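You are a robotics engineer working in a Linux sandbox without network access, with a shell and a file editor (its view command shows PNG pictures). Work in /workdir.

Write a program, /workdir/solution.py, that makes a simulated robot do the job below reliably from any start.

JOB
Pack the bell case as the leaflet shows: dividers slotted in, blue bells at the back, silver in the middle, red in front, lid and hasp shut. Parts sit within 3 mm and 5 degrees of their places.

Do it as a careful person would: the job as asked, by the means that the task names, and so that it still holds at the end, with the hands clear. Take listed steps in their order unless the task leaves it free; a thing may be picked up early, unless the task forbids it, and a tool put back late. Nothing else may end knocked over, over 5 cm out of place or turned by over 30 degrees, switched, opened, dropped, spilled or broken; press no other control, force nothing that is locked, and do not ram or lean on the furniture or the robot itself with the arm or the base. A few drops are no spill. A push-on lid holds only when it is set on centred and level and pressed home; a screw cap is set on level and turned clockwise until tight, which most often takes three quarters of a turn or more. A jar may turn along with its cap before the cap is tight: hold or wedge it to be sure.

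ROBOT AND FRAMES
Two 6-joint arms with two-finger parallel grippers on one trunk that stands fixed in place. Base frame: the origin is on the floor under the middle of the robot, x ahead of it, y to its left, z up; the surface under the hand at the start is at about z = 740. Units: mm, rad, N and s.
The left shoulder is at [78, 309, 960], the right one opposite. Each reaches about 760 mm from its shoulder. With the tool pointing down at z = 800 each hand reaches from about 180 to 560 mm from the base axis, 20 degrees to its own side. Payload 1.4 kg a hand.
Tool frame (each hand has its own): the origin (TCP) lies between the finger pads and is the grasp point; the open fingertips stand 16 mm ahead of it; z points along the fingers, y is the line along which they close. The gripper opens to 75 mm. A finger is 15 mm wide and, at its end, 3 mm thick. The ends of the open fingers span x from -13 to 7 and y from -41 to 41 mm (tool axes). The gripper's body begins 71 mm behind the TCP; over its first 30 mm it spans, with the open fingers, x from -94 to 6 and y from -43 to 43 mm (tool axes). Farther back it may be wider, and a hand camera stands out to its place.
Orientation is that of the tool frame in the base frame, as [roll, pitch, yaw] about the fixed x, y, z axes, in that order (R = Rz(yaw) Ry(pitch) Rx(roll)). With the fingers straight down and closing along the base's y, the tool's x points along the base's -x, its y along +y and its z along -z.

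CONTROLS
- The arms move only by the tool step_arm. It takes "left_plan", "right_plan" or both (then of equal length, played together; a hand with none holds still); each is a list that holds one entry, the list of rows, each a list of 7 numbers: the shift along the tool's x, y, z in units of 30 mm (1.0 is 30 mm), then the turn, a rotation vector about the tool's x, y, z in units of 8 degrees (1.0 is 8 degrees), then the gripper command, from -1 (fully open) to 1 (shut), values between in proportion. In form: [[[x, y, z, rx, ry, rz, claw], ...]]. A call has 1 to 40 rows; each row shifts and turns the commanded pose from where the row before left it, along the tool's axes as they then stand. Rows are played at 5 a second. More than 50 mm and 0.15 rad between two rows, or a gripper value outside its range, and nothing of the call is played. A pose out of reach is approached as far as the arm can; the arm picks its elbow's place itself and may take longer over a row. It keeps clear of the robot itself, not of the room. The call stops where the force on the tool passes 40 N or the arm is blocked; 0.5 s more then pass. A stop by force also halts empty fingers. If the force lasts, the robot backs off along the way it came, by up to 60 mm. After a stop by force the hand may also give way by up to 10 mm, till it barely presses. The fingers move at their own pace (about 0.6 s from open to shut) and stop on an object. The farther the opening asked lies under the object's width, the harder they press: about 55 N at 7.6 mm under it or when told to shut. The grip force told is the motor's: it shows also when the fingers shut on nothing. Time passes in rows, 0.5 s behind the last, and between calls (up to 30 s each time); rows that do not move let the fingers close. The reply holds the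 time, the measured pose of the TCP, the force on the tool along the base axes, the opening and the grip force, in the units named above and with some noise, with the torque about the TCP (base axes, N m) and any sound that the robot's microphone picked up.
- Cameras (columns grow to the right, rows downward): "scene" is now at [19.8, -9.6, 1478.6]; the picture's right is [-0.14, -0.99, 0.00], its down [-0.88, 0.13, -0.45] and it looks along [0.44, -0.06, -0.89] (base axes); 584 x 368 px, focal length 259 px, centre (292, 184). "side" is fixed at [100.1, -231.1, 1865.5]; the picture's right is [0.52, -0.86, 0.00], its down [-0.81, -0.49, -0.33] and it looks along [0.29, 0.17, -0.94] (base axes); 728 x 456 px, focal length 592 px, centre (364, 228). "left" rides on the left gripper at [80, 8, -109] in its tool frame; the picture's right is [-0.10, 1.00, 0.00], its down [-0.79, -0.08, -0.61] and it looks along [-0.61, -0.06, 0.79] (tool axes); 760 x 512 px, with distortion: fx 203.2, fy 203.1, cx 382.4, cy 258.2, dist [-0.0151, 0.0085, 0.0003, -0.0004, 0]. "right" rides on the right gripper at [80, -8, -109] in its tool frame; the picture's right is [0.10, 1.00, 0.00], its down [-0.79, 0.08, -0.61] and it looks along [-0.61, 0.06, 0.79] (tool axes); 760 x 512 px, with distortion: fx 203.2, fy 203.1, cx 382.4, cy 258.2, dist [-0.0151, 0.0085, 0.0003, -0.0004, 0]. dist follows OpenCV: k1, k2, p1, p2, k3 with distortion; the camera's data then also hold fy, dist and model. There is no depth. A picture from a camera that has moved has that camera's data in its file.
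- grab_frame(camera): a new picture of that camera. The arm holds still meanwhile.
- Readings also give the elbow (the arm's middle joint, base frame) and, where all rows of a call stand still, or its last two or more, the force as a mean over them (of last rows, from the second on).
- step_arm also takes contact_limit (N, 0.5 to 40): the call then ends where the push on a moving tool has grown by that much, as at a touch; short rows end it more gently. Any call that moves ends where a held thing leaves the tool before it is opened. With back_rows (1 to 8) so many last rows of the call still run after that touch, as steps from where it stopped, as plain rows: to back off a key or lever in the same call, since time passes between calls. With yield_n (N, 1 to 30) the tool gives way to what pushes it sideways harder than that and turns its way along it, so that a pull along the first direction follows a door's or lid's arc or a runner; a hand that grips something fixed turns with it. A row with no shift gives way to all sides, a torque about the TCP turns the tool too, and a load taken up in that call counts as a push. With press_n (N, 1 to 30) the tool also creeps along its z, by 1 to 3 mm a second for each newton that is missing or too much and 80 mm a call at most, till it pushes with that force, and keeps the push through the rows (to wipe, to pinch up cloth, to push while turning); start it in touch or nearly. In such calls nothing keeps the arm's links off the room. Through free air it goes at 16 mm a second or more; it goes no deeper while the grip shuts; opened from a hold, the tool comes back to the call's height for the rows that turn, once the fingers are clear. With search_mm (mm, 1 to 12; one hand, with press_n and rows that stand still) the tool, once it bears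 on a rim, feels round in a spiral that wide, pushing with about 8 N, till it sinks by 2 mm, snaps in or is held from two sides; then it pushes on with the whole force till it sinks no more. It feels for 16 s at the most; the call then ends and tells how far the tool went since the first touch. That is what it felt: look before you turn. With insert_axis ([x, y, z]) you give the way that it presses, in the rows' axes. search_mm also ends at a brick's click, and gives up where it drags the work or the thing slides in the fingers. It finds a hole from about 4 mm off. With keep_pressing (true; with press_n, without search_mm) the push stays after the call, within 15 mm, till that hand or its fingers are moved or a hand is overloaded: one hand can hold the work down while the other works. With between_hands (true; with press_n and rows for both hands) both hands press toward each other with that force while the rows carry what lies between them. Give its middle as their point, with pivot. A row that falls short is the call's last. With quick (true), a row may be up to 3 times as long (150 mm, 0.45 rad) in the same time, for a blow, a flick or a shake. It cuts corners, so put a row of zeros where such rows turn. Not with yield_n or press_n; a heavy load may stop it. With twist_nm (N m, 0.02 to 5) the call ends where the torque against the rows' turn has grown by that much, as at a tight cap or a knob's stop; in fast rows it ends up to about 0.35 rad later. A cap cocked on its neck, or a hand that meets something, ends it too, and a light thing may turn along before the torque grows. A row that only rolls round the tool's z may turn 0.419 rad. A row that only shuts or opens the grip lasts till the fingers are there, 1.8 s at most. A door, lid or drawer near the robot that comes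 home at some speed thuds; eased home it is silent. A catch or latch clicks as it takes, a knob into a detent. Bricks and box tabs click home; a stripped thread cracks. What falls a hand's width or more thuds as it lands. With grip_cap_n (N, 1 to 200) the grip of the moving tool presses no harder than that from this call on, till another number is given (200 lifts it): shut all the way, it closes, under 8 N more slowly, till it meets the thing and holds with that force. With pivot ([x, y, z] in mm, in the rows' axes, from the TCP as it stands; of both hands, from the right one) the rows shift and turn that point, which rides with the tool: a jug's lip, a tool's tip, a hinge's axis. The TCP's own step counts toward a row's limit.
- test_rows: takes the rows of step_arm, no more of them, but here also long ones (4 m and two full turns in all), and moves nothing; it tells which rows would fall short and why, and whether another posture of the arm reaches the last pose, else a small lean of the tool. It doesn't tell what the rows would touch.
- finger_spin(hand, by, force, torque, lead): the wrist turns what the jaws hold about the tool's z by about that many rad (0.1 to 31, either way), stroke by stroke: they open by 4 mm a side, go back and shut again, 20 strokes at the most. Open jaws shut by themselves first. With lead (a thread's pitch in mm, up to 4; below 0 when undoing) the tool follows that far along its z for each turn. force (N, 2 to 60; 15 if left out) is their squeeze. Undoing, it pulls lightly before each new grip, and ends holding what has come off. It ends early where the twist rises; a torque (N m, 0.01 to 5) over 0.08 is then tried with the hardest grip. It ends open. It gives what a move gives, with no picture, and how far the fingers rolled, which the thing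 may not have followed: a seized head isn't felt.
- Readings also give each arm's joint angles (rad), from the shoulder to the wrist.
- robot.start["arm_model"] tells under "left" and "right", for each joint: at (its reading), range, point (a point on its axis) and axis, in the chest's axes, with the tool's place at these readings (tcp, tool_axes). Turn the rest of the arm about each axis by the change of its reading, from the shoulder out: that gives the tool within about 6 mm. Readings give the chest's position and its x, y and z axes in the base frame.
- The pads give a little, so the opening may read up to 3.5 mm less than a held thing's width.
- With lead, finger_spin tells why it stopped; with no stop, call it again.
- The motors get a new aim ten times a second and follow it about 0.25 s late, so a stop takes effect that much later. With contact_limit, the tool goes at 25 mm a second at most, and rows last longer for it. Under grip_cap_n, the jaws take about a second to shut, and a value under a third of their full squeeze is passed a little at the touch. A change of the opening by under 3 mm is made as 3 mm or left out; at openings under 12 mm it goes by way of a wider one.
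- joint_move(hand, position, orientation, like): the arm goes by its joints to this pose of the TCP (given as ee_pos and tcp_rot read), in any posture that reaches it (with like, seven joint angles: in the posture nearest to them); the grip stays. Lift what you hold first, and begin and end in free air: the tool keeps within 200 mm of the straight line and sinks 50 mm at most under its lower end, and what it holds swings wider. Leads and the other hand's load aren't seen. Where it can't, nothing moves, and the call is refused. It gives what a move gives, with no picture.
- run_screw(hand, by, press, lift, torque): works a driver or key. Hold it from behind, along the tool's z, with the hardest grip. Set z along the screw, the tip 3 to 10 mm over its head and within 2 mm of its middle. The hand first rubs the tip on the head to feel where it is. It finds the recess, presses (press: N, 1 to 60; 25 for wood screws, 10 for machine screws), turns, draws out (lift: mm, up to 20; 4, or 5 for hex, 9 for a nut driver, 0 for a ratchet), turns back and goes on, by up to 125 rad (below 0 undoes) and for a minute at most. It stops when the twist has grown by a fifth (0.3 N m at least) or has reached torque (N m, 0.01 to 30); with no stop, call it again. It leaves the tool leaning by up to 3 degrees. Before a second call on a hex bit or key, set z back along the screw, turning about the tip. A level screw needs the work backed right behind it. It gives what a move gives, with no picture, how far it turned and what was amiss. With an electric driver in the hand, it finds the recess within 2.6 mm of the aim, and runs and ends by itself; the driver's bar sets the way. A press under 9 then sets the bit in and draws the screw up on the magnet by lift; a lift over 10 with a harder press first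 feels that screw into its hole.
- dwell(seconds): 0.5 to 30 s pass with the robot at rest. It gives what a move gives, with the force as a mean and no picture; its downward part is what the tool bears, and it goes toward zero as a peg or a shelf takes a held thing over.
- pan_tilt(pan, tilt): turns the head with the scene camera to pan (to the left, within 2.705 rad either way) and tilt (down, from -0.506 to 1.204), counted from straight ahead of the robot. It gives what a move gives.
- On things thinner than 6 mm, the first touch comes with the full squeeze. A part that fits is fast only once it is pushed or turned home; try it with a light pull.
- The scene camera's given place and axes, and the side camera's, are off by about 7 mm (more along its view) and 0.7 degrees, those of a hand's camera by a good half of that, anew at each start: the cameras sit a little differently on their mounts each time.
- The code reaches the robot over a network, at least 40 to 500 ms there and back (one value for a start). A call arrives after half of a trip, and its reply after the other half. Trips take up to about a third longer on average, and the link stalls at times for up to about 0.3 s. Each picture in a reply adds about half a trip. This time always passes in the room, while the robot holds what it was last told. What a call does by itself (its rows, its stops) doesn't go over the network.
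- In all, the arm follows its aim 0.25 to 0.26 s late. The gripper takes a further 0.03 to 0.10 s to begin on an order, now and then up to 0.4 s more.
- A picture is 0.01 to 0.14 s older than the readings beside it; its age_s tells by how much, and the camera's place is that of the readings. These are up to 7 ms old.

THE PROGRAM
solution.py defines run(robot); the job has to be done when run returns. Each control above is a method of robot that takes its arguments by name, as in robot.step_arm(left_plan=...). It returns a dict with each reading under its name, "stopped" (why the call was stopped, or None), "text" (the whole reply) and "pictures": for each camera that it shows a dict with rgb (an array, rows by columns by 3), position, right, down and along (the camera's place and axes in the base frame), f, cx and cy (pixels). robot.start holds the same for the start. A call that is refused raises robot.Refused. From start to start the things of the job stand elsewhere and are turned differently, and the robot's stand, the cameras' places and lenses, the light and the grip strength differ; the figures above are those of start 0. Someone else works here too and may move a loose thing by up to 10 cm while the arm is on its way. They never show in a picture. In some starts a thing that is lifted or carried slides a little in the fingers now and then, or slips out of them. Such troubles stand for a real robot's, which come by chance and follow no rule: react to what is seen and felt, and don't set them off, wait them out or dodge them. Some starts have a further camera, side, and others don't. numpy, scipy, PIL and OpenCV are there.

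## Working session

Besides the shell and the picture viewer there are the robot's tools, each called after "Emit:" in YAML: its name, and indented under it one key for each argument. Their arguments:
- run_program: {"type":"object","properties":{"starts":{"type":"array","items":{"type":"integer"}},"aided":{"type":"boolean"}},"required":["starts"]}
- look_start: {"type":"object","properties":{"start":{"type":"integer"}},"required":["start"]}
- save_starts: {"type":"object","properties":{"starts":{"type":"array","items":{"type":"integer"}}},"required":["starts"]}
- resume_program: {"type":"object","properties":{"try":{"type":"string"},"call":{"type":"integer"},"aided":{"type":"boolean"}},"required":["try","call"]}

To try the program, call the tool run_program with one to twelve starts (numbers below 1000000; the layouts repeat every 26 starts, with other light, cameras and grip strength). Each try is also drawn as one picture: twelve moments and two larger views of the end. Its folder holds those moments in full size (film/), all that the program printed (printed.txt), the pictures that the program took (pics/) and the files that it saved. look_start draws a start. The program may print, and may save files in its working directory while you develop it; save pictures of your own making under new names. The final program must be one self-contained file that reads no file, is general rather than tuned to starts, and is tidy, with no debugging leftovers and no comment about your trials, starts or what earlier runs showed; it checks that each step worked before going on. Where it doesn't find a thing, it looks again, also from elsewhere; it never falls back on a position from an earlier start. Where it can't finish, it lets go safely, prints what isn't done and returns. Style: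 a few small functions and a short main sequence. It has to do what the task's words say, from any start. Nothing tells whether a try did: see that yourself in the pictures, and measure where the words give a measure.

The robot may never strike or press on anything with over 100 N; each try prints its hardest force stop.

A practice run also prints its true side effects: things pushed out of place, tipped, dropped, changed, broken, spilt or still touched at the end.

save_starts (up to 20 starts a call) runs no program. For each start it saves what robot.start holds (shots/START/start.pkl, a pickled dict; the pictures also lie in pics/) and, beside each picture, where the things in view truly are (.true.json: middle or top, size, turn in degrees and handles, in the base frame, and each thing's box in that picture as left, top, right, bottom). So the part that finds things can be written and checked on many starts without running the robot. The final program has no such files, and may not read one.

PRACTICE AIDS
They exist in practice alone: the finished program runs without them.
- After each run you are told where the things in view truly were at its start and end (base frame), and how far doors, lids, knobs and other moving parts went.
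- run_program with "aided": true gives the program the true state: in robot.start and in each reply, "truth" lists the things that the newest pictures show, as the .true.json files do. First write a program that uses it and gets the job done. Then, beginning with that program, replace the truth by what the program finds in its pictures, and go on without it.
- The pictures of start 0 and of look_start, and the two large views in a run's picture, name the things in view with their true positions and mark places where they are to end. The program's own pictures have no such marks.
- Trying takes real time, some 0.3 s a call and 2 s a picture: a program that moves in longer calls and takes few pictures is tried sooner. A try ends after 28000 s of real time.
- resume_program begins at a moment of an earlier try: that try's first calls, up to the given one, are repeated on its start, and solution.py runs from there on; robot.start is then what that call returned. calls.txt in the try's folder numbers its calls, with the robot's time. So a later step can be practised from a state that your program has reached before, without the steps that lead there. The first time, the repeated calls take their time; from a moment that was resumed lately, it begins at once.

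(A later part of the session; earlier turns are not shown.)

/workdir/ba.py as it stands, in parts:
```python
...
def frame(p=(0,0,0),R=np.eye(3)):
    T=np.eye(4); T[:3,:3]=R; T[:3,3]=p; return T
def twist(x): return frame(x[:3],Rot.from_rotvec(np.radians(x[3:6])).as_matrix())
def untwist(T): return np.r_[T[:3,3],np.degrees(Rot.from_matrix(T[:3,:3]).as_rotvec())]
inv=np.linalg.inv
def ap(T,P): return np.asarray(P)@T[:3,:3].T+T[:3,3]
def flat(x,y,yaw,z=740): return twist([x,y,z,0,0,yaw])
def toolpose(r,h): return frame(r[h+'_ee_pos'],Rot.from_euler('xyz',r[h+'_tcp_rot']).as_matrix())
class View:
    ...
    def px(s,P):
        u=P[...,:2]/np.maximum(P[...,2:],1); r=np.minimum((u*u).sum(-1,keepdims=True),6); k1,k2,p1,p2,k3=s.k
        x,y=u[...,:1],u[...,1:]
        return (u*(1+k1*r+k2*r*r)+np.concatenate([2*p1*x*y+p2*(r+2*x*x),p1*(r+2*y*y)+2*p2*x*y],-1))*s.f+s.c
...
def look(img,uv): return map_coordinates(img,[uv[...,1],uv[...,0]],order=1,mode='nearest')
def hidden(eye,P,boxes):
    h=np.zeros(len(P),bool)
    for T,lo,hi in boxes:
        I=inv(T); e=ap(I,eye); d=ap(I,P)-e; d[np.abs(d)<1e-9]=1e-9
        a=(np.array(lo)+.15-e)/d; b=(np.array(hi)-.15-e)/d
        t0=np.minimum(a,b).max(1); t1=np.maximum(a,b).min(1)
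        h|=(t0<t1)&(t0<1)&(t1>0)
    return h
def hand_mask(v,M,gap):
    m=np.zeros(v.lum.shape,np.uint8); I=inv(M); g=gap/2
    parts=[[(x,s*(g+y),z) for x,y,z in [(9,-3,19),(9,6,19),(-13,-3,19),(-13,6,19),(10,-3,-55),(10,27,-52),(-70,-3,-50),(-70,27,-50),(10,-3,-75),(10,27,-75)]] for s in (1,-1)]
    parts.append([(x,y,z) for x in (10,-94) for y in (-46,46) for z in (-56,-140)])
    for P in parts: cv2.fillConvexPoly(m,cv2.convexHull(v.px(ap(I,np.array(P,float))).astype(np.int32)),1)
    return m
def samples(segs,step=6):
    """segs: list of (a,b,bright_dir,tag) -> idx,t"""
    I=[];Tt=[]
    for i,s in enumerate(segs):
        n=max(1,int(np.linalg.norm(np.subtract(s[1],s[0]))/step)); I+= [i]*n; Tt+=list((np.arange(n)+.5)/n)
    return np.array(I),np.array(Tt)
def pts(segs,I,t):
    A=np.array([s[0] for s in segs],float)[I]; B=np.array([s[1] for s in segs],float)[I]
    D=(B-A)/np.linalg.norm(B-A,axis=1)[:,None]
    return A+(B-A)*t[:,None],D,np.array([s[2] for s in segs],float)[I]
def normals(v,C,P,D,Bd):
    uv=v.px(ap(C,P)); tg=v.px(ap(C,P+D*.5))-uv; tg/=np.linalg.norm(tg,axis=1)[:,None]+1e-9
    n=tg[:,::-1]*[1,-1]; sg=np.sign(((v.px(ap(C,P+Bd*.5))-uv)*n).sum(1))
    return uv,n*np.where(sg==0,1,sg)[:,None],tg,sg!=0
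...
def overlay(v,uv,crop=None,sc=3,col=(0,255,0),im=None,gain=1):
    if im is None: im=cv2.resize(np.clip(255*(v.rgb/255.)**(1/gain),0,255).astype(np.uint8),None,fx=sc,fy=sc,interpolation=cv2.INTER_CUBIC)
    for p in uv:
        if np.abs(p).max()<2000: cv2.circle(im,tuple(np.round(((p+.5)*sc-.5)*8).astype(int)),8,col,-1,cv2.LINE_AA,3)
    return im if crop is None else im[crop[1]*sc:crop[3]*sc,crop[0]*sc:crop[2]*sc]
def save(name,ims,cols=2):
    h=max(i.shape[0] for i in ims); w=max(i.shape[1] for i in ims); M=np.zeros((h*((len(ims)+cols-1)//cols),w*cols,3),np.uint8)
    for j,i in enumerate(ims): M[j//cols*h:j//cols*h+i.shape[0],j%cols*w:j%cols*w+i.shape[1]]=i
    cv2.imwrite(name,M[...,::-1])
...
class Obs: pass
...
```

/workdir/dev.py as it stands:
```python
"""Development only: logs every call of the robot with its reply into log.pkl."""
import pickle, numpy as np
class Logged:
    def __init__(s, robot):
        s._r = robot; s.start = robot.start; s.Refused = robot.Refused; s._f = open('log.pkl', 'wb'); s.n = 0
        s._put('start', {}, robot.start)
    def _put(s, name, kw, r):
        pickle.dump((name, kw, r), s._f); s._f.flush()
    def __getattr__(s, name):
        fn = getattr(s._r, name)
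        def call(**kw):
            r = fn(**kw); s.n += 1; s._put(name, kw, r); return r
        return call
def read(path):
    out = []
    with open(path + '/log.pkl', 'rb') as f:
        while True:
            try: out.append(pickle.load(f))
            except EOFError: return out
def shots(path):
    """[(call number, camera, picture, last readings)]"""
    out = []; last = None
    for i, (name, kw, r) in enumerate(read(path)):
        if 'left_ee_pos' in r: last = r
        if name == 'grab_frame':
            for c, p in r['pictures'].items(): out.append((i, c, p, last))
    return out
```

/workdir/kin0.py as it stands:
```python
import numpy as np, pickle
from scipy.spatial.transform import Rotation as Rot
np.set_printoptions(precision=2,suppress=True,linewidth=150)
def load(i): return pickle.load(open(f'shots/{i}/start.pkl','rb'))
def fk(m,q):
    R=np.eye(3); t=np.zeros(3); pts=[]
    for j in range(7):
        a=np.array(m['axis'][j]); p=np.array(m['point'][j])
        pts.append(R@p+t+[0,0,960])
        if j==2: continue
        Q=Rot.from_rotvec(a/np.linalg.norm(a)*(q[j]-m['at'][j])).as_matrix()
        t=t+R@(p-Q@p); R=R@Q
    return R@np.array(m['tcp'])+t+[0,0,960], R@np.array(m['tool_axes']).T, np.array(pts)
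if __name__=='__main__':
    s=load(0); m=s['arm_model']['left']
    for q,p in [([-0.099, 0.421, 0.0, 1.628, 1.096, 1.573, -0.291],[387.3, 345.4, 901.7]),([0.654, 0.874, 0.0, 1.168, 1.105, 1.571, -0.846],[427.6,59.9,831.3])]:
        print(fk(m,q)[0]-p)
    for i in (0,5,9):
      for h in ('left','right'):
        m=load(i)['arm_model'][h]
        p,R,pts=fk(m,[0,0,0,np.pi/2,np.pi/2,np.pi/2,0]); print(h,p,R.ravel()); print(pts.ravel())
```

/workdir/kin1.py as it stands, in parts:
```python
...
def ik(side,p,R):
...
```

View /workdir/v/a.png

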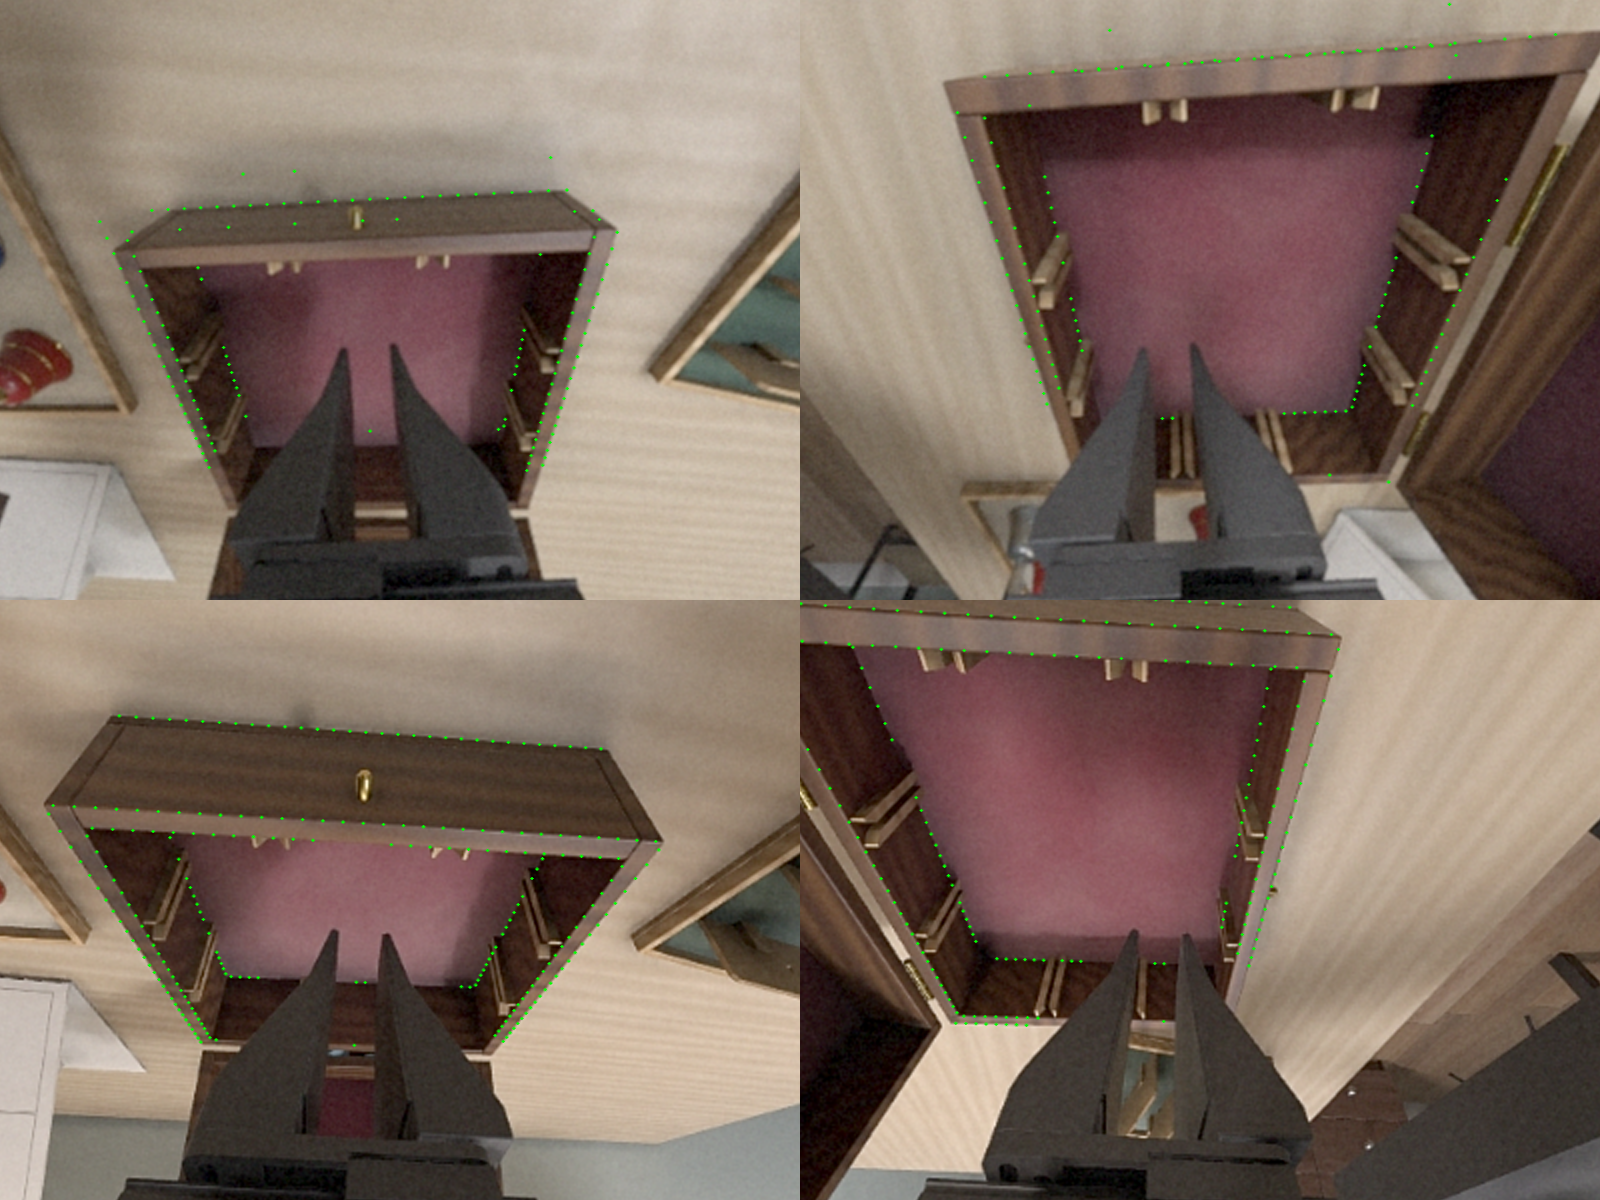

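```bash
cd /workdir; cat >> ba.py <<'EOF'

def profiles(v,uv,n,tg,W,R):
    """edge candidates along normals: offsets d, strength (n,len d), subpixel position"""
    d=np.arange(-R-1,R+1.01,.5,dtype=np.float32)
    pr=0
    for k in (-1.5,0,1.5):
        m=(uv[:,None]+d[:,None]*n[:,None]+k*tg[:,None]).astype(np.float32)
        pr=pr+cv2.remap(v.g,m,None,cv2.INTER_LINEAR,borderMode=cv2.BORDER_REPLICATE)/3
    g=pr[:,2:]-pr[:,:-2]; mag=np.linalg.norm(g,axis=2)
    a,b,c=mag[:,:-2],mag[:,1:-1],mag[:,2:]
    pos=d[2:-2]+.25*np.clip((a-c)/np.minimum(a-2*b+c,-1e-6),-1,1)
    good=(b>=a)&(b>c)&((g[:,1:-1]*W[:,None]).sum(2)>=0)
    s=b/(pr[:,2:-2].mean(2)+40)
    return pos,good*s*s/(s*s+.12**2)
def multistart(pos,st,J,sig,K=150,seed=0):
    top=np.argsort(-st,1)[:,:8]; pos=np.take_along_axis(pos,top,1); st=np.take_along_axis(st,top,1)
    Js=J*sig; X=np.random.default_rng(seed).normal(size=(K,len(sig))); X[0]=0
    JJ=(Js[:,:,None]*Js[:,None]).reshape(len(J),-1)
    for s in (4,3,3,2,2,1.5,1.5,1,1,.7,.7,.7):
        w=st*np.exp(-.5*((pos-(X@Js.T)[...,None])/s)**2)
        k=w.argmax(2); w=np.take_along_axis(w,k[...,None],2)[...,0]; t=pos[np.arange(len(pos)),k]
        X=np.linalg.solve((w@JJ).reshape(K,len(sig),-1)+np.eye(len(sig)),((w*t)@Js)[...,None])[...,0]
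    sc=w.sum(1)-.5*(X*X).sum(1); b=sc.argmax()
    return X[b]*sig,w[b].mean()
def refit(o,model,g,sig,R,K=150,step=6):
    segs,boxes=model(g); I,t=samples(segs,step); P,D,Bd=pts(segs,I,t)
    uv,n,tg,pol=normals(o.v,o.C,P,D,Bd)
    ok=~hidden(inv(o.C)[:3,3],P,boxes)&(look(o.mask,uv)==0)&(uv>3).all(1)&(uv<np.array(o.mask.shape[::-1])-4).all(1)
    W=np.array([s[4] if len(s)>4 else (1,1,1) for s in segs],float)[I]*pol[:,None]
    P,uv,n,tg,W=P[ok],uv[ok],n[ok],tg[ok],W[ok]
    pos,st=profiles(o.v,uv,n,tg,W,R)
    mv=lambda e: inv(o.M)@twist(e)@o.M@o.C
    J=np.array([((o.v.px(ap(mv(e*.01),P))-uv)*n).sum(1)/.01 for e in np.eye(6)]).T
    x,q=multistart(pos,st,J,np.array(sig,float),K); o.C=mv(x); return q
def bundle(obs,model,g,free,radii,step=6,verbose=True,fixpose=False):
    segs,_=model(g); I,t=samples(segs,step); g=dict(g)
    for R in radii:
        segs,boxes=model(g); P,D,Bd=pts(segs,I,t); n_=len(free)
        W0=np.array([s[4] if len(s)>4 else (1,1,1) for s in segs],float)[I]
        dP=[pts(model({**g,k:g[k]+.01})[0],I,t)[0] for k in free]
        N=6*len(obs)+n_; H=np.zeros((N,N)); b=np.zeros(N); allr=[]
        for j,o in enumerate(obs):
            uv,n,tg,pol=normals(o.v,o.C,P,D,Bd)
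            ok=~hidden(inv(o.C)[:3,3],P,boxes)&(look(o.mask,uv)==0)&(uv>3).all(1)&(uv<np.array(o.mask.shape[::-1])-4).all(1)
            pos,st=profiles(o.v,uv,n,tg,W0*pol[:,None],R+2); w=st*np.exp(-.5*(pos/R)**2); k=w.argmax(1); ii=np.arange(len(k)); off=pos[ii,k]; w=w[ii,k]*ok; ok=ok&(w>.1)
            J=np.array([((o.v.px(ap(twist(e*.01)@o.C,P))-uv)*n).sum(1)/.01*(not fixpose) for e in np.eye(6)]+[((o.v.px(ap(o.C,q))-uv)*n).sum(1)/.01 for q in dP]).T
            ix=np.r_[6*j:6*j+6,N-n_:N]; H[np.ix_(ix,ix)]+=J.T@(J*w[:,None]); b[ix]+=J.T@(w*off)
            o.ok,o.off,o.uv,o.n,o.I=ok,off,uv,n,I; allr+=list(off[ok])
        H+=np.eye(N)*.02; x=np.linalg.solve(H,b)
        for j,o in enumerate(obs): o.C=twist(x[6*j:6*j+6])@o.C
        for k,d in zip(free,x[N-n_:]): g[k]+=d
    if verbose:
        sd=np.sqrt(np.diag(inv(H)))[N-n_:]*.3
        print('med',np.median(np.abs(allr)).round(3),len(allr),{k:(round(float(g[k]),2),round(float(s),2)) for k,s in zip(free,sd)})
    return g
EOF
cat > g_case.py <<'EOF'
from ba import *
import dev,pickle,time
E=np.eye(4)
G=(-1,3,-1)
def model(g):
    a,b,h,ai,bi,fz=g['a'],g['b'],g['h'],g['ai'],g['bi'],g['fz']; S=[];B=[]
    for s in (1,-1):
        S+=[((-a,s*b,h),(a,s*b,h),(0,0,0),'oy'),((-ai,s*bi,h),(ai,s*bi,h),(0,s,0),'iy',G),((s*ai,-bi,h),(s*ai,bi,h),(s,0,0),'ix',G)]
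        S+=[((-ai,s*bi,fz),(ai,s*bi,fz),(0,-s,0),'fy'),((s*ai,-bi,fz),(s*ai,bi,fz),(-s,0,0),'fx')]
        S+=[((-a,s*b,0),(a,s*b,0),(0,s,0),'by'),((-a,s*b,0),(-a,s*b,h),(-1,s,0),'v')]
        B+=[(E,(-a,min(s*b,s*bi),0),(a,max(s*b,s*bi),h)),(E,(min(s*a,s*ai),-b,0),(max(s*a,s*ai),b,h))]
    S+=[((-a,-b,h),(-a,b,h),(0,0,0),'ofront'),((-a,-b,0),(-a,b,0),(-1,0,0),'bfront')]
    if 'rx' in g:
        rg,rw,rp,rh=g['rg'],g['rw'],g['rp'],g['rh']
        for s in (1,-1):
            for u in (1,-1):
                for w in (1,-1):
                    for sw,c,wall in ((0,g['rx'],bi),(1,g['ry'],ai)):
                        f=lambda al,out,z:((al,s*out,z) if sw==0 else (s*out,al,z))
                        S+=[(f(u*c+w*rg,wall-rp,fz+2),f(u*c+w*rg,wall-rp,rh-6),f(w,0,0),'rib',G),(f(u*c+w*(rg+rw),wall-rp,fz+2),f(u*c+w*(rg+rw),wall-rp,rh-6),f(-w,0,0),'rib',G)]
                        p=np.array([f(u*c+w*rg,wall-rp,fz),f(u*c+w*(rg+rw),wall,rh)]); B+=[(E,p.min(0),p.max(0))]
    return S,B+[(E,(-a,-b,0),(a,b,fz))]
g=dict(a=85.5,b=94.5,h=56,ai=77.5,bi=86.5,fz=8)
if __name__=='__main__':
    W=flat(443,59,4)@frame((4,0,0)); obs=[]; t0=time.time()
    for i,c,p,r in dev.shots('runs/004_start0')[9:-4]:
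        o=Obs(); o.v=View(p); o.i=i; o.h=c; o.r=r; o.tool=toolpose(r,c); o.M=inv(o.tool)@o.v.T; o.mask=hand_mask(o.v,o.M,r[c+'_finger_gap'])
        o.C=inv(o.v.T)@W
        o.q=refit(o,model,g,[7,7,7,2.5,2.5,2.5],35),refit(o,model,g,[2,2,2,1,1,1],10,40); obs.append(o)
    print(time.time()-t0)
    g=bundle(obs,model,g,[],[1,1,1])
    g=bundle(obs,model,g,['a','h','ai','bi','fz'],[1,1,.7,.7,.7])
    for o in obs: print(o.i,o.h,np.round(o.q,2),np.median(np.abs(o.off[o.ok])).round(2),o.ok.sum(),untwist(inv(o.tool)@W@inv(o.C)@inv(o.M)))
    pickle.dump((obs,g),open('v/case_obs.pkl','wb'))
EOF
python3 g_case.py
```

```text
2.3452301025390625
med 0.226 8334 {}
med 0.147 8193 {'a': (85.13, 0.02), 'h': (55.87, 0.04), 'ai': (77.88, 0.02), 'bi': (86.85, 0.01), 'fz': (8.3, 0.04)}
22 left [0.55 0.61] 0.14 240 [10.81 -1.62 -3.82  1.88 -0.09 -2.3 ]
24 left [0.57 0.63] 0.14 209 [10.45 -0.74 -4.19  2.13  0.04 -2.13]
26 left [0.57 0.65] 0.14 258 [10.85 -0.25 -4.59  1.83  0.39 -2.24]
28 left [0.48 0.54] 0.23 205 [12.18 -1.8  -3.93  1.37 -1.15 -2.13]
30 left [0.54 0.59] 0.23 205 [11.33 -3.99 -1.59  0.49 -2.09 -2.19]
32 left [0.49 0.59] 0.26 188 [11.99 -3.94 -1.44  0.54 -2.07 -2.19]
34 left [0.43 0.58] 0.19 219 [10.76 -4.51 -4.56  0.31 -1.9  -1.72]
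36 left [0.53 0.55] 0.22 146 [10.31 -3.91  1.99  0.63 -2.27 -2.58]
38 left [0.53 0.57] 0.21 233 [11.35 -3.8  -6.71  1.54 -1.03 -1.56]
40 left [0.54 0.61] 0.17 217 [10.57 -0.84 -4.95  1.9   0.82 -1.95]
42 left [0.45 0.49] 0.28 203 [ 9.4  -0.44 -5.29  1.25  1.56 -1.96]
44 left [0.64 0.7 ] 0.13 182 [10.97 -1.09 -4.1   2.21  0.21 -2.21]
46 left [0.64 0.71] 0.12 168 [12.04 -1.1  -5.59  1.76  0.77 -2.3 ]
48 left [0.54 0.61] 0.16 188 [10.81 -4.48 -7.02  1.63 -0.73 -1.91]
50 left [0.69 0.77] 0.15 78 [14.51 -3.1  -7.58  1.45  0.7  -2.55]
53 left [0.57 0.65] 0.1 235 [11.21 -0.96 -3.94  1.68  0.22 -2.21]
56 left [0.58 0.65] 0.13 235 [12.07 -2.01 -4.74  1.99  0.12 -1.99]
59 left [0.58 0.65] 0.11 242 [10.72 -0.87 -4.56  1.86  0.09 -2.23]
62 left [0.58 0.66] 0.12 235 [11.93 -1.73 -4.35  1.85  0.17 -2.05]
65 left [0.58 0.65] 0.12 239 [11.61 -1.84 -4.63  1.85  0.1  -2.09]
68 left [0.58 0.66] 0.11 234 [11.37 -1.68 -4.24  1.83  0.17 -2.11]
71 left [0.58 0.65] 0.12 237 [11.37 -1.53 -4.32  1.76  0.13 -2.17]
74 left [0.58 0.66] 0.12 233 [11.77 -1.85 -4.72  1.86  0.17 -2.07]
77 left [0.57 0.65] 0.1 234 [11.84 -2.19 -4.68  1.82  0.14 -2.05]
80 left [0.58 0.64] 0.13 237 [10.89 -0.72 -4.12  1.83  0.2  -2.28]
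85 right [0.77 0.81] 0.08 187 [ 5.45  1.23  3.54 -0.76  0.58  2.59]
87 right [0.7  0.74] 0.13 271 [ 5.16 -1.44  5.64 -0.04  1.2   2.25]
89 right [0.71 0.74] 0.12 245 [ 5.78 -1.69  5.82 -0.07  1.24  2.08]
91 right [0.63 0.63] 0.14 228 [ 7.93 -0.08  4.89 -0.43  0.83  1.87]
93 right [0.61 0.63] 0.2 221 [ 9.07  0.59  5.02 -0.45  0.22  2.35]
95 right [0.62 0.65] 0.22 225 [ 7.68  4.26  6.51 -0.66 -0.28  2.71]
97 right [0.57 0.65] 0.22 205 [ 8.29  4.03  6.47 -0.66 -0.23  2.73]
99 right [0.54 0.61] 0.2 200 [ 7.87  5.83  3.84 -0.46 -0.47  2.28]
101 right [0.64 0.68] 0.14 233 [ 8.69 -0.96  3.38 -0.35  0.82  1.85]
103 right [0.71 0.74] 0.12 226 [ 3.16 -2.05  5.59  0.03  1.27  2.31]
105 right [0.72 0.75] 0.13 215 [ 3.44 -1.22  5.93 -0.02  1.25  2.59]
107 right [0.72 0.78] 0.15 179 [ 3.88 -3.08  6.37  0.19  1.4   2.26]
109 right [0.65 0.7 ] 0.15 193 [ 6.76  2.58  2.73 -0.78  0.95  2.03]
111 right [0.72 0.89] 0.13 65 [ 5.44 -3.65  6.54  0.39  1.43  1.97]
```

```bash
cd /workdir; cat > g_case2.py <<'EOF'
from g_case import *
obs,g=pickle.load(open('v/case_obs.pkl','rb'))
g.update(rx=26.3,ry=29.3,rg=1.7,rw=3,rp=5,rh=50)
g=bundle(obs,model,g,['rx','ry','rg','rw','rp'],[2,2,1.5,1.5,1,1,1],step=3)
g=bundle(obs,model,g,['a','h','ai','bi','fz','rx','ry','rg','rw','rp'],[1,1,.7,.7,.7,.7],step=3)
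S,_=model(g)
for h in ('left','right'):
    print(h); bundle([o for o in obs if o.h==h],model,g,['a','h','ai','bi','fz','rx','ry','rg','rw','rp'],[1,.7,.7,.7,.7],step=3)
g=bundle(obs,model,g,[],[.7,.7],step=3)
for k,s in enumerate(S[:16]):
    r=[np.concatenate([o.off[o.ok&(o.I==k)] for o in obs if o.h==h]) for h in ('left','right')]
    print(k,s[3],np.array(s[0]),[(len(x),np.median(x).round(2),x.std().round(2)) for x in r if len(x)])
pickle.dump((obs,g),open('v/case_obs2.pkl','wb'))
# orthographic mosaics on planes
def ortho(o,org,u,w,nu,nw,res=.15):
    a,b=np.meshgrid(np.arange(*nu,res),np.arange(*nw,res)); P=np.array(org)+a[...,None]*u+b[...,None]*w
    im=cv2.remap(o.v.rgb,o.v.px(ap(o.C,P)).astype(np.float32),None,cv2.INTER_CUBIC)
    im=(255*(im/255.)**.7).astype(np.uint8)
    for x in np.arange(np.ceil(nu[0]/5)*5,nu[1],5):
        for y in np.arange(np.ceil(nw[0]/5)*5,nw[1],5): cv2.circle(im,(int((x-nu[0])/res),int((y-nw[0])/res)),1+(x%25==0 and y%25==0)*2,(0,255,0),-1)
    return im
ob={o.i:o for o in obs}
ex,ey,ez=np.eye(3)
save('v/a.png',[ortho(ob[95],(0,-g['bi']+g['rp'],0),ex,-ez,(-45,45),(-62,0),.12)*0+ortho(ob[89],(g['ai']-g['rp'],0,0),ey,-ez,(-45,45),(-62,0),.12)*0+ortho(ob[95],(g['ai']-g['rp'],0,0),ey,-ez,(-45,45),(-62,0),.12),
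 ortho(ob[97],(0,g['bi']-g['rp'],0),ex,-ez,(-45,45),(-62,0),.12), ortho(ob[95],(0,0,50),ex,ey,(-45,45),(-100,-60),.12), ortho(ob[89],(-g['a'],0,0),ey,-ez,(-45,45),(-62,0),.12)])
EOF
python3 g_case2.py
```

```text
med 0.143 21804 {'rx': (26.24, 0.01), 'ry': (29.29, 0.01), 'rg': (1.67, 0.01), 'rw': (4.49, 0.01), 'rp': (5.25, 0.01)}
med 0.152 21453 {'a': (85.12, 0.01), 'h': (55.82, 0.02), 'ai': (77.88, 0.01), 'bi': (86.87, 0.01), 'fz': (8.27, 0.03), 'rx': (26.26, 0.01), 'ry': (29.28, 0.01), 'rg': (1.68, 0.01), 'rw': (4.47, 0.01), 'rp': (5.28, 0.01)}
left
med 0.155 13875 {'a': (85.16, 0.02), 'h': (55.87, 0.03), 'ai': (77.92, 0.01), 'bi': (86.86, 0.01), 'fz': (8.4, 0.04), 'rx': (26.26, 0.01), 'ry': (29.33, 0.02), 'rg': (1.69, 0.01), 'rw': (4.68, 0.02), 'rp': (5.23, 0.01)}
right
med 0.138 7585 {'a': (85.12, 0.02), 'h': (55.74, 0.04), 'ai': (77.88, 0.02), 'bi': (86.88, 0.01), 'fz': (8.09, 0.04), 'rx': (26.24, 0.02), 'ry': (29.28, 0.01), 'rg': (1.67, 0.02), 'rw': (4.28, 0.02), 'rp': (5.32, 0.01)}
med 0.151 21460 {}
0 oy [-85.12  94.5   55.82] [(1190, np.float32(-0.04), np.float32(0.24)), (459, np.float32(-0.01), np.float32(0.19))]
1 iy [-77.88  86.87  55.82] [(1086, np.float32(0.06), np.float32(0.31)), (406, np.float32(0.09), np.float32(0.17))]
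2 ix [ 77.88 -86.87  55.82] [(481, np.float32(-0.12), np.float32(0.32)), (351, np.float32(-0.14), np.float32(0.22))]
3 fy [-77.88  86.87   8.27] [(296, np.float32(0.18), np.float32(0.42)), (258, np.float32(0.17), np.float32(0.26))]
4 fx [ 77.88 -86.87   8.27] [(483, np.float32(-0.17), np.float32(0.35)), (329, np.float32(-0.05), np.float32(0.22))]
5 by [-85.12  94.5    0.  ] [(236, np.float32(0.0), np.float32(0.24))]
6 v [-85.12  94.5    0.  ] [(420, np.float32(-0.1), np.float32(0.19)), (196, np.float32(-0.01), np.float32(0.13))]
7 oy [-85.12 -94.5   55.82] [(880, np.float32(-0.03), np.float32(0.19)), (589, np.float32(-0.07), np.float32(0.33))]
8 iy [-77.88 -86.87  55.82] [(774, np.float32(-0.08), np.float32(0.28)), (484, np.float32(-0.0), np.float32(0.4))]
9 ix [-77.88 -86.87  55.82] [(1132, np.float32(0.05), np.float32(0.29)), (616, np.float32(0.03), np.float32(0.29))]
10 fy [-77.88 -86.87   8.27] [(414, np.float32(0.11), np.float32(0.37)), (70, np.float32(0.22), np.float32(0.33))]
11 fx [-77.88 -86.87   8.27] [(81, np.float32(0.31), np.float32(0.29)), (47, np.float32(0.81), np.float32(0.28))]
12 by [-85.12 -94.5    0.  ] [(280, np.float32(0.02), np.float32(0.21))]
13 v [-85.12 -94.5    0.  ] [(374, np.float32(0.09), np.float32(0.19)), (219, np.float32(-0.01), np.float32(0.33))]
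14 ofront [-85.12 -94.5   55.82] [(1431, np.float32(-0.06), np.float32(0.28)), (744, np.float32(0.04), np.float32(0.26))]
15 bfront [-85.12 -94.5    0.  ] [(1275, np.float32(0.03), np.float32(0.17)), (655, np.float32(-0.01), np.float32(0.14))]
```

View /workdir/v/a.png

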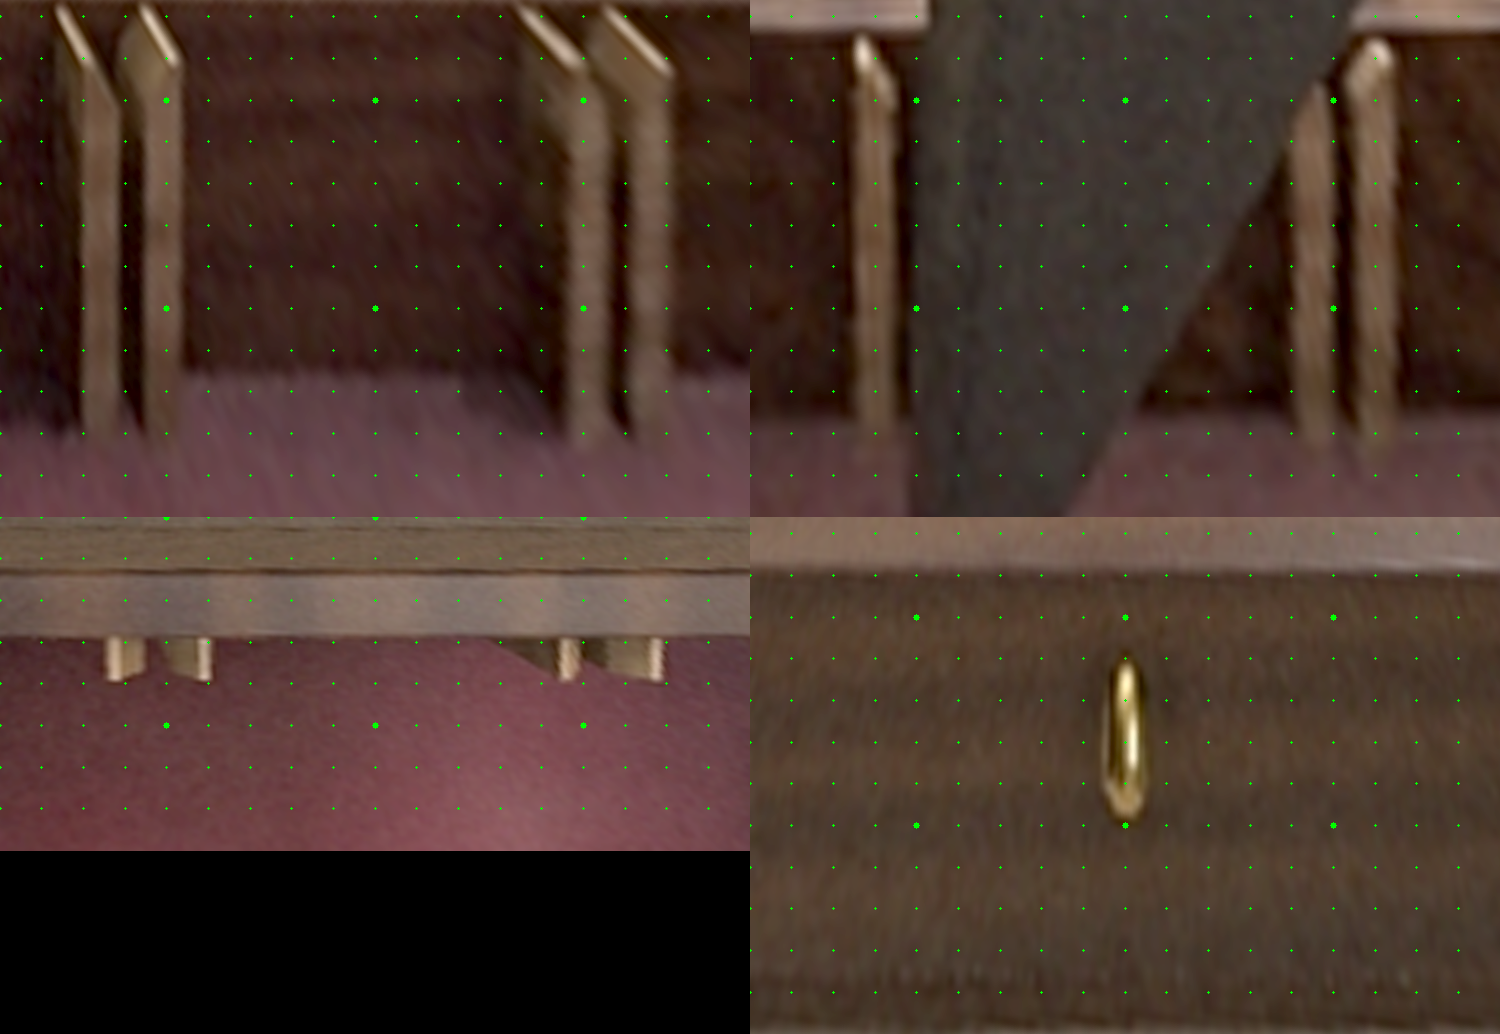

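```bash
cd /workdir; cat > g_kin.py <<'EOF'
from g_case import *
from kin1 import ik
from scipy.optimize import least_squares
obs,g=pickle.load(open('v/case_obs2.pkl','rb'))
def rot(ax,a): return frame(R=Rot.from_euler(ax,a).as_matrix())
def chain(side,q):
    # returns joint frames and tool
    T=frame((60,300*side,960))@rot('z',-side*q[0]); F=[T]
    T=T@frame((20,0,0))@rot('y',q[1]); F+=[T]
    T=T@frame((0,0,264))@rot('y',q[2]-np.pi/2); F+=[T]
    T=T@frame((245,0,60))@rot('y',q[3]-np.pi/2); F+=[T]
    T=T@frame((0,0,-74))@rot('x',side*(q[4]-np.pi/2)); F+=[T]
    T=T@rot('z',side*q[5]); F+=[T]
    return F,T@frame((-44,0,-166.3),np.diag([-1.,1,-1]))
def grav(side,q):
    def U(q):
        F,T=chain(side,q); return (1.4*ap(F[1],(0,0,132))[2]+1.0*ap(F[2],(122,0,55))[2]+.45*ap(F[3],(0,0,-55))[2]+.4*ap(F[4],(0,0,0))[2]+.75*ap(F[5],(-8,0,-75))[2])*9.81e-3
    return np.array([-(U(q+e*1e-4)-U(q))/1e-4 for e in np.eye(6)])
if __name__=='__main__':
  for h,side in (('left',1),('right',-1)):
    O=[o for o in obs if o.h==h and o.i not in (50,111)]
    for o in O: o.q=ik(side,o.tool[:3,3],o.tool[:3,:3]); o.tau=grav(side,o.q)
    for mode in ('off','off+flex','off+flex+play'):
        def res(x,show=False):
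            W=flat(443,59,4)@twist([4+x[12],x[13],0,0,0,x[14]]); out=[]
            for o in O:
                q=o.q+np.radians(x[:6])
                if 'flex' in mode: q=q+np.radians(x[15:21])*o.tau
                if 'play' in mode: q=q+np.radians(x[21:27])*np.tanh(o.tau/.03)
                T=chain(side,q)[1]@twist(x[6:12])
                e=untwist(inv(T)@W@inv(o.C)@inv(o.M)); out+=list(e/[.3,.3,.3,.1,.1,.1])
                if show: print(o.i,e,np.degrees(o.q).round(0),o.tau)
            return np.r_[out,x/np.r_[[2]*6,[3]*3,[1]*3,.4,.4,.4,[.3]*6,[.3]*6]]
        s=least_squares(res,np.zeros(27)); x=s.x
        print(h,mode,'cost',s.cost.round(1),'off',x[:6],'he',x[6:12],'w',x[12:15],'flex',x[15:21],'play',x[21:])
        if mode=='off+flex': res(x,True)
EOF
python3 g_kin.py
```

```text
left off cost 302.4 off [-0.71 -0.15  0.64 -1.43 -1.81  1.28] he [ 9.71 -1.06 -5.14  0.01 -0.09 -0.23] w [ 3.73 -2.72  0.15] flex [0. 0. 0. 0. 0. 0.] play [0. 0. 0. 0. 0. 0.]
left off+flex cost 204.4 off [-0.71 -2.36  3.15 -1.14 -1.78  1.29] he [10.03 -1.21 -1.03  0.   -0.07 -0.22] w [ 2.11 -1.55  0.15] flex [-0.    0.13 -0.4   0.91  0.53 -0.  ] play [0. 0. 0. 0. 0. 0.]
22 [-0.02  0.45  0.09 -0.05 -0.19 -0.2 ] [32. 41. 66. 72. 90. 36.] [-0.   10.87  5.21 -0.04  0.03 -0.  ]
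24 [-0.58  0.6  -0.52  0.07 -0.17 -0.08] [32. 45. 75. 59. 90. 36.] [-0.   11.14  5.06 -0.04  0.03 -0.  ]
26 [-0.36  0.35  0.29  0.13 -0.03 -0.05] [ 34.  37.  91.  37. 102.  37.] [-0.   10.42  5.3   0.39 -0.08 -0.  ]
28 [ 0.13  0.99  0.09 -0.16 -0.19 -0.05] [35. 38. 87. 45. 90. -4.] [-0.   10.47  5.2   0.23 -0.    0.  ]
30 [ 0.21 -0.17  0.04 -0.01 -0.01 -0.16] [ 37.  45.  70.  66.  90. -49.] [-0.   11.19  5.17 -0.03 -0.04 -0.  ]
32 [ 0.71  0.16 -0.08  0.03 -0.01 -0.14] [ 38.  48.  72.  59.  90. -48.] [-0.   11.47  5.07 -0.03 -0.04 -0.  ]
34 [-0.01 -0.07  0.2  -0.07 -0.    0.14] [ 32.  37.  92.  39.  74. -52.] [-0.   10.33  5.14  0.3   0.1  -0.  ]
36 [-0.2  -0.23  0.7  -0.27 -0.17 -0.36] [ 41.  62.  51.  78. 100. -44.] [-0.   12.42  4.88 -0.34 -0.14  0.  ]
38 [-0.27 -0.88  0.37  0.1  -0.09  0.39] [ 35.  22. 112.  17.  87.  -5.] [-0.    8.58  5.42  0.75  0.02  0.  ]
40 [ 0.2   0.22 -0.32  0.1  -0.13  0.13] [30. 41. 79. 60. 90. 60.] [-0.   10.67  5.1  -0.02  0.05 -0.  ]
42 [-0.36  0.48 -0.03  0.18 -0.01  0.15] [29. 37. 86. 58. 90. 89.] [-0.   10.18  5.03 -0.02  0.06  0.  ]
44 [-0.61  1.31  0.14  0.22  0.15 -0.07] [36. 31. 83. 66. 90. 37.] [-0.    9.58  5.15 -0.06  0.04  0.  ]
46 [-0.26 -0.32 -0.14 -0.01  0.35 -0.04] [ 42.  23. 112.  30. 103.  40.] [-0.    8.31  5.    0.38 -0.08  0.  ]
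48 [-0.8  -0.78 -1.    0.02  0.7   0.14] [ 32.  -3. 126.  37.  91.   2.] [-0.    5.03  5.55  0.51 -0.01  0.  ]
53 [-0.06  0.4   0.42 -0.15  0.04 -0.06] [33. 39. 82. 50. 96. 33.] [-0.   10.66  5.25  0.18 -0.02  0.  ]
56 [ 0.84 -0.78 -0.2   0.09 -0.05  0.15] [34. 39. 83. 50. 96. 33.] [-0.   10.6   5.28  0.2  -0.02 -0.  ]
59 [-0.53  0.39 -0.05 -0.01 -0.06 -0.09] [34. 38. 83. 50. 95. 33.] [-0.   10.59  5.29  0.2  -0.02 -0.  ]
62 [ 0.7  -0.47 -0.02 -0.05 -0.01  0.09] [33. 40. 82. 51. 96. 33.] [-0.   10.71  5.25  0.17 -0.02  0.  ]
65 [ 0.42 -0.44 -0.06  0.03 -0.07  0.06] [34. 38. 83. 50. 95. 33.] [-0.   10.58  5.29  0.2  -0.02 -0.  ]
68 [ 0.07 -0.34  0.13 -0.03  0.02  0.03] [34. 39. 83. 50. 96. 33.] [-0.   10.64  5.23  0.17 -0.02  0.  ]
71 [ 0.1  -0.14  0.08 -0.07 -0.05 -0.01] [33. 39. 82. 51. 96. 33.] [-0.   10.62  5.25  0.17 -0.02  0.  ]
74 [ 0.54 -0.53 -0.27 -0.02 -0.    0.08] [33. 39. 83. 50. 95. 33.] [-0.   10.63  5.25  0.18 -0.02 -0.  ]
77 [ 0.62 -0.82 -0.16 -0.02 -0.03  0.1 ] [34. 38. 83. 50. 96. 33.] [-0.   10.56  5.27  0.2  -0.02  0.  ]
80 [-0.38  0.6   0.28 -0.04  0.02 -0.13] [33. 39. 83. 50. 95. 33.] [-0.   10.63  5.25  0.18 -0.02 -0.  ]
left off+flex+play cost 199.7 off [-0.72 -2.42  3.15 -1.09 -1.77  1.27] he [10.09 -1.21 -0.61  0.   -0.06 -0.21] w [ 2.04 -1.5   0.13] flex [-0.    0.13 -0.42  0.93  0.07 -0.  ] play [ 0.   -0.05  0.07  0.01  0.08 -0.05]
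right off cost 188.3 off [-0.73  0.45  0.56 -0.51 -1.12  1.21] he [1.75 1.93 0.64 0.17 0.1  0.14] w [2.19 1.73 0.3 ] flex [0. 0. 0. 0. 0. 0.] play [0. 0. 0. 0. 0. 0.]
right off+flex cost 147.1 off [-0.75 -1.3   1.01 -0.58 -1.17  1.23] he [2.23 2.06 2.86 0.27 0.16 0.13] w [1.04 0.8  0.25] flex [-0.    0.1   0.02  0.18  0.12  0.  ] play [0. 0. 0. 0. 0. 0.]
85 [-1.15  0.04 -0.77 -0.04 -0.01  0.26] [41. 26. 89. 55. 92. 11.] [-0.    9.21  5.41  0.22 -0.01 -0.  ]
87 [ 0.37 -0.15 -0.14 -0.03 -0.04  0.04] [ 48.  38.  71.  56. 104.  42.] [-0.   10.89  5.63  0.38 -0.09 -0.  ]
89 [ 0.67  0.42 -0.51 -0.15 -0.08 -0.13] [ 48.  49.  68.  48. 104.  42.] [-0.   11.98  5.53  0.37 -0.09  0.  ]
91 [ 0.06  1.15 -0.3  -0.14 -0.18 -0.35] [45. 48. 73. 36. 97. 14.] [-0.   12.06  5.7   0.61 -0.05  0.  ]
93 [ 0.35 -1.07  0.35  0.24 -0.15  0.01] [ 46.  47.  73.  40.  85. -13.] [-0.   11.85  5.58  0.48  0.03 -0.  ]
95 [ 0.24  0.35 -0.01  0.19  0.03  0.29] [ 46.  58.  47.  68.  83. -47.] [-0.   12.63  5.41  0.16  0.03  0.  ]
97 [ 0.53 -0.22  0.07  0.24  0.09  0.29] [ 46.  59.  51.  63.  83. -47.] [-0.   12.7   5.4   0.16  0.03  0.  ]
99 [-0.45  0.89  0.14  0.03 -0.07 -0.22] [ 42.  48.  73.  43.  71. -49.] [-0.   11.86  5.47  0.4   0.13 -0.  ]
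101 [ 0.19 -0.71  0.63 -0.08  0.09 -0.33] [47. 34. 96. 16. 94.  6.] [-0.   10.46  5.7   0.87 -0.03 -0.  ]
103 [ 0.48 -0.51 -0.44 -0.23 -0.12  0.01] [44. 46. 68. 61. 99. 63.] [-0.   11.47  5.31  0.11 -0.04 -0.  ]
105 [-0.38 -0.38  0.42  0.12 -0.03  0.31] [48. 38. 72. 64. 98. 48.] [-0.   10.66  5.4   0.16 -0.03  0.  ]
107 [-0.8  -1.09  0.86  0.05  0.08  0.07] [ 53.  41.  82.  44. 106.  52.] [-0.   10.94  5.34  0.32 -0.1  -0.  ]
109 [-0.1   1.29 -0.27 -0.2   0.39 -0.25] [ 47.  11. 110.  39.  96.  16.] [-0.    7.25  5.56  0.49 -0.04  0.  ]
right off+flex+play cost 124.6 off [-0.76 -1.3   0.89 -0.27 -1.13  1.18] he [ 1.15  2.09  3.62  0.24 -0.21  0.12] w [0.94 0.71 0.33] flex [-0.    0.1   0.02  0.41 -0.4   0.  ] play [ 0.   -0.03  0.02 -0.    0.38  0.  ]
```

```bash
cd /workdir; cat > t.py <<'EOF'
from ba import *
import pickle
ims=[]
for i,h in ((4,'right'),(12,'left')):
    s=pickle.load(open(f'shots/{i}/start.pkl','rb')); p=s['pictures'][h]; v=View(p); M=inv(toolpose(s,h))@v.T
    P=[(x,y,z) for y in (-37.5,37.5) for x,z in [(6,16),(6,0),(6,-20),(6,-40),(6,-60),(-6,16),(-20,0),(-40,-20),(-60,-40)]]
    ims.append(overlay(v,v.px(ap(inv(M),np.array(P,float))),(200,215,560,440),4,gain=2.2))
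    print(untwist(M), M[:3,:3].T.round(4))
save('v/a.png',ims,1)
EOF
python3 t.py
```

```text
[  80.26   -8.43 -110.34  -30.57  -27.76   80.97] [[ 0.1   1.    0.  ]
 [-0.79  0.08 -0.61]
 [-0.61  0.06  0.79]]
[  80.11    6.9  -108.9   -28.52  -31.26   91.72] [[-0.1   1.   -0.  ]
 [-0.79 -0.08 -0.61]
 [-0.61 -0.06  0.79]]
```

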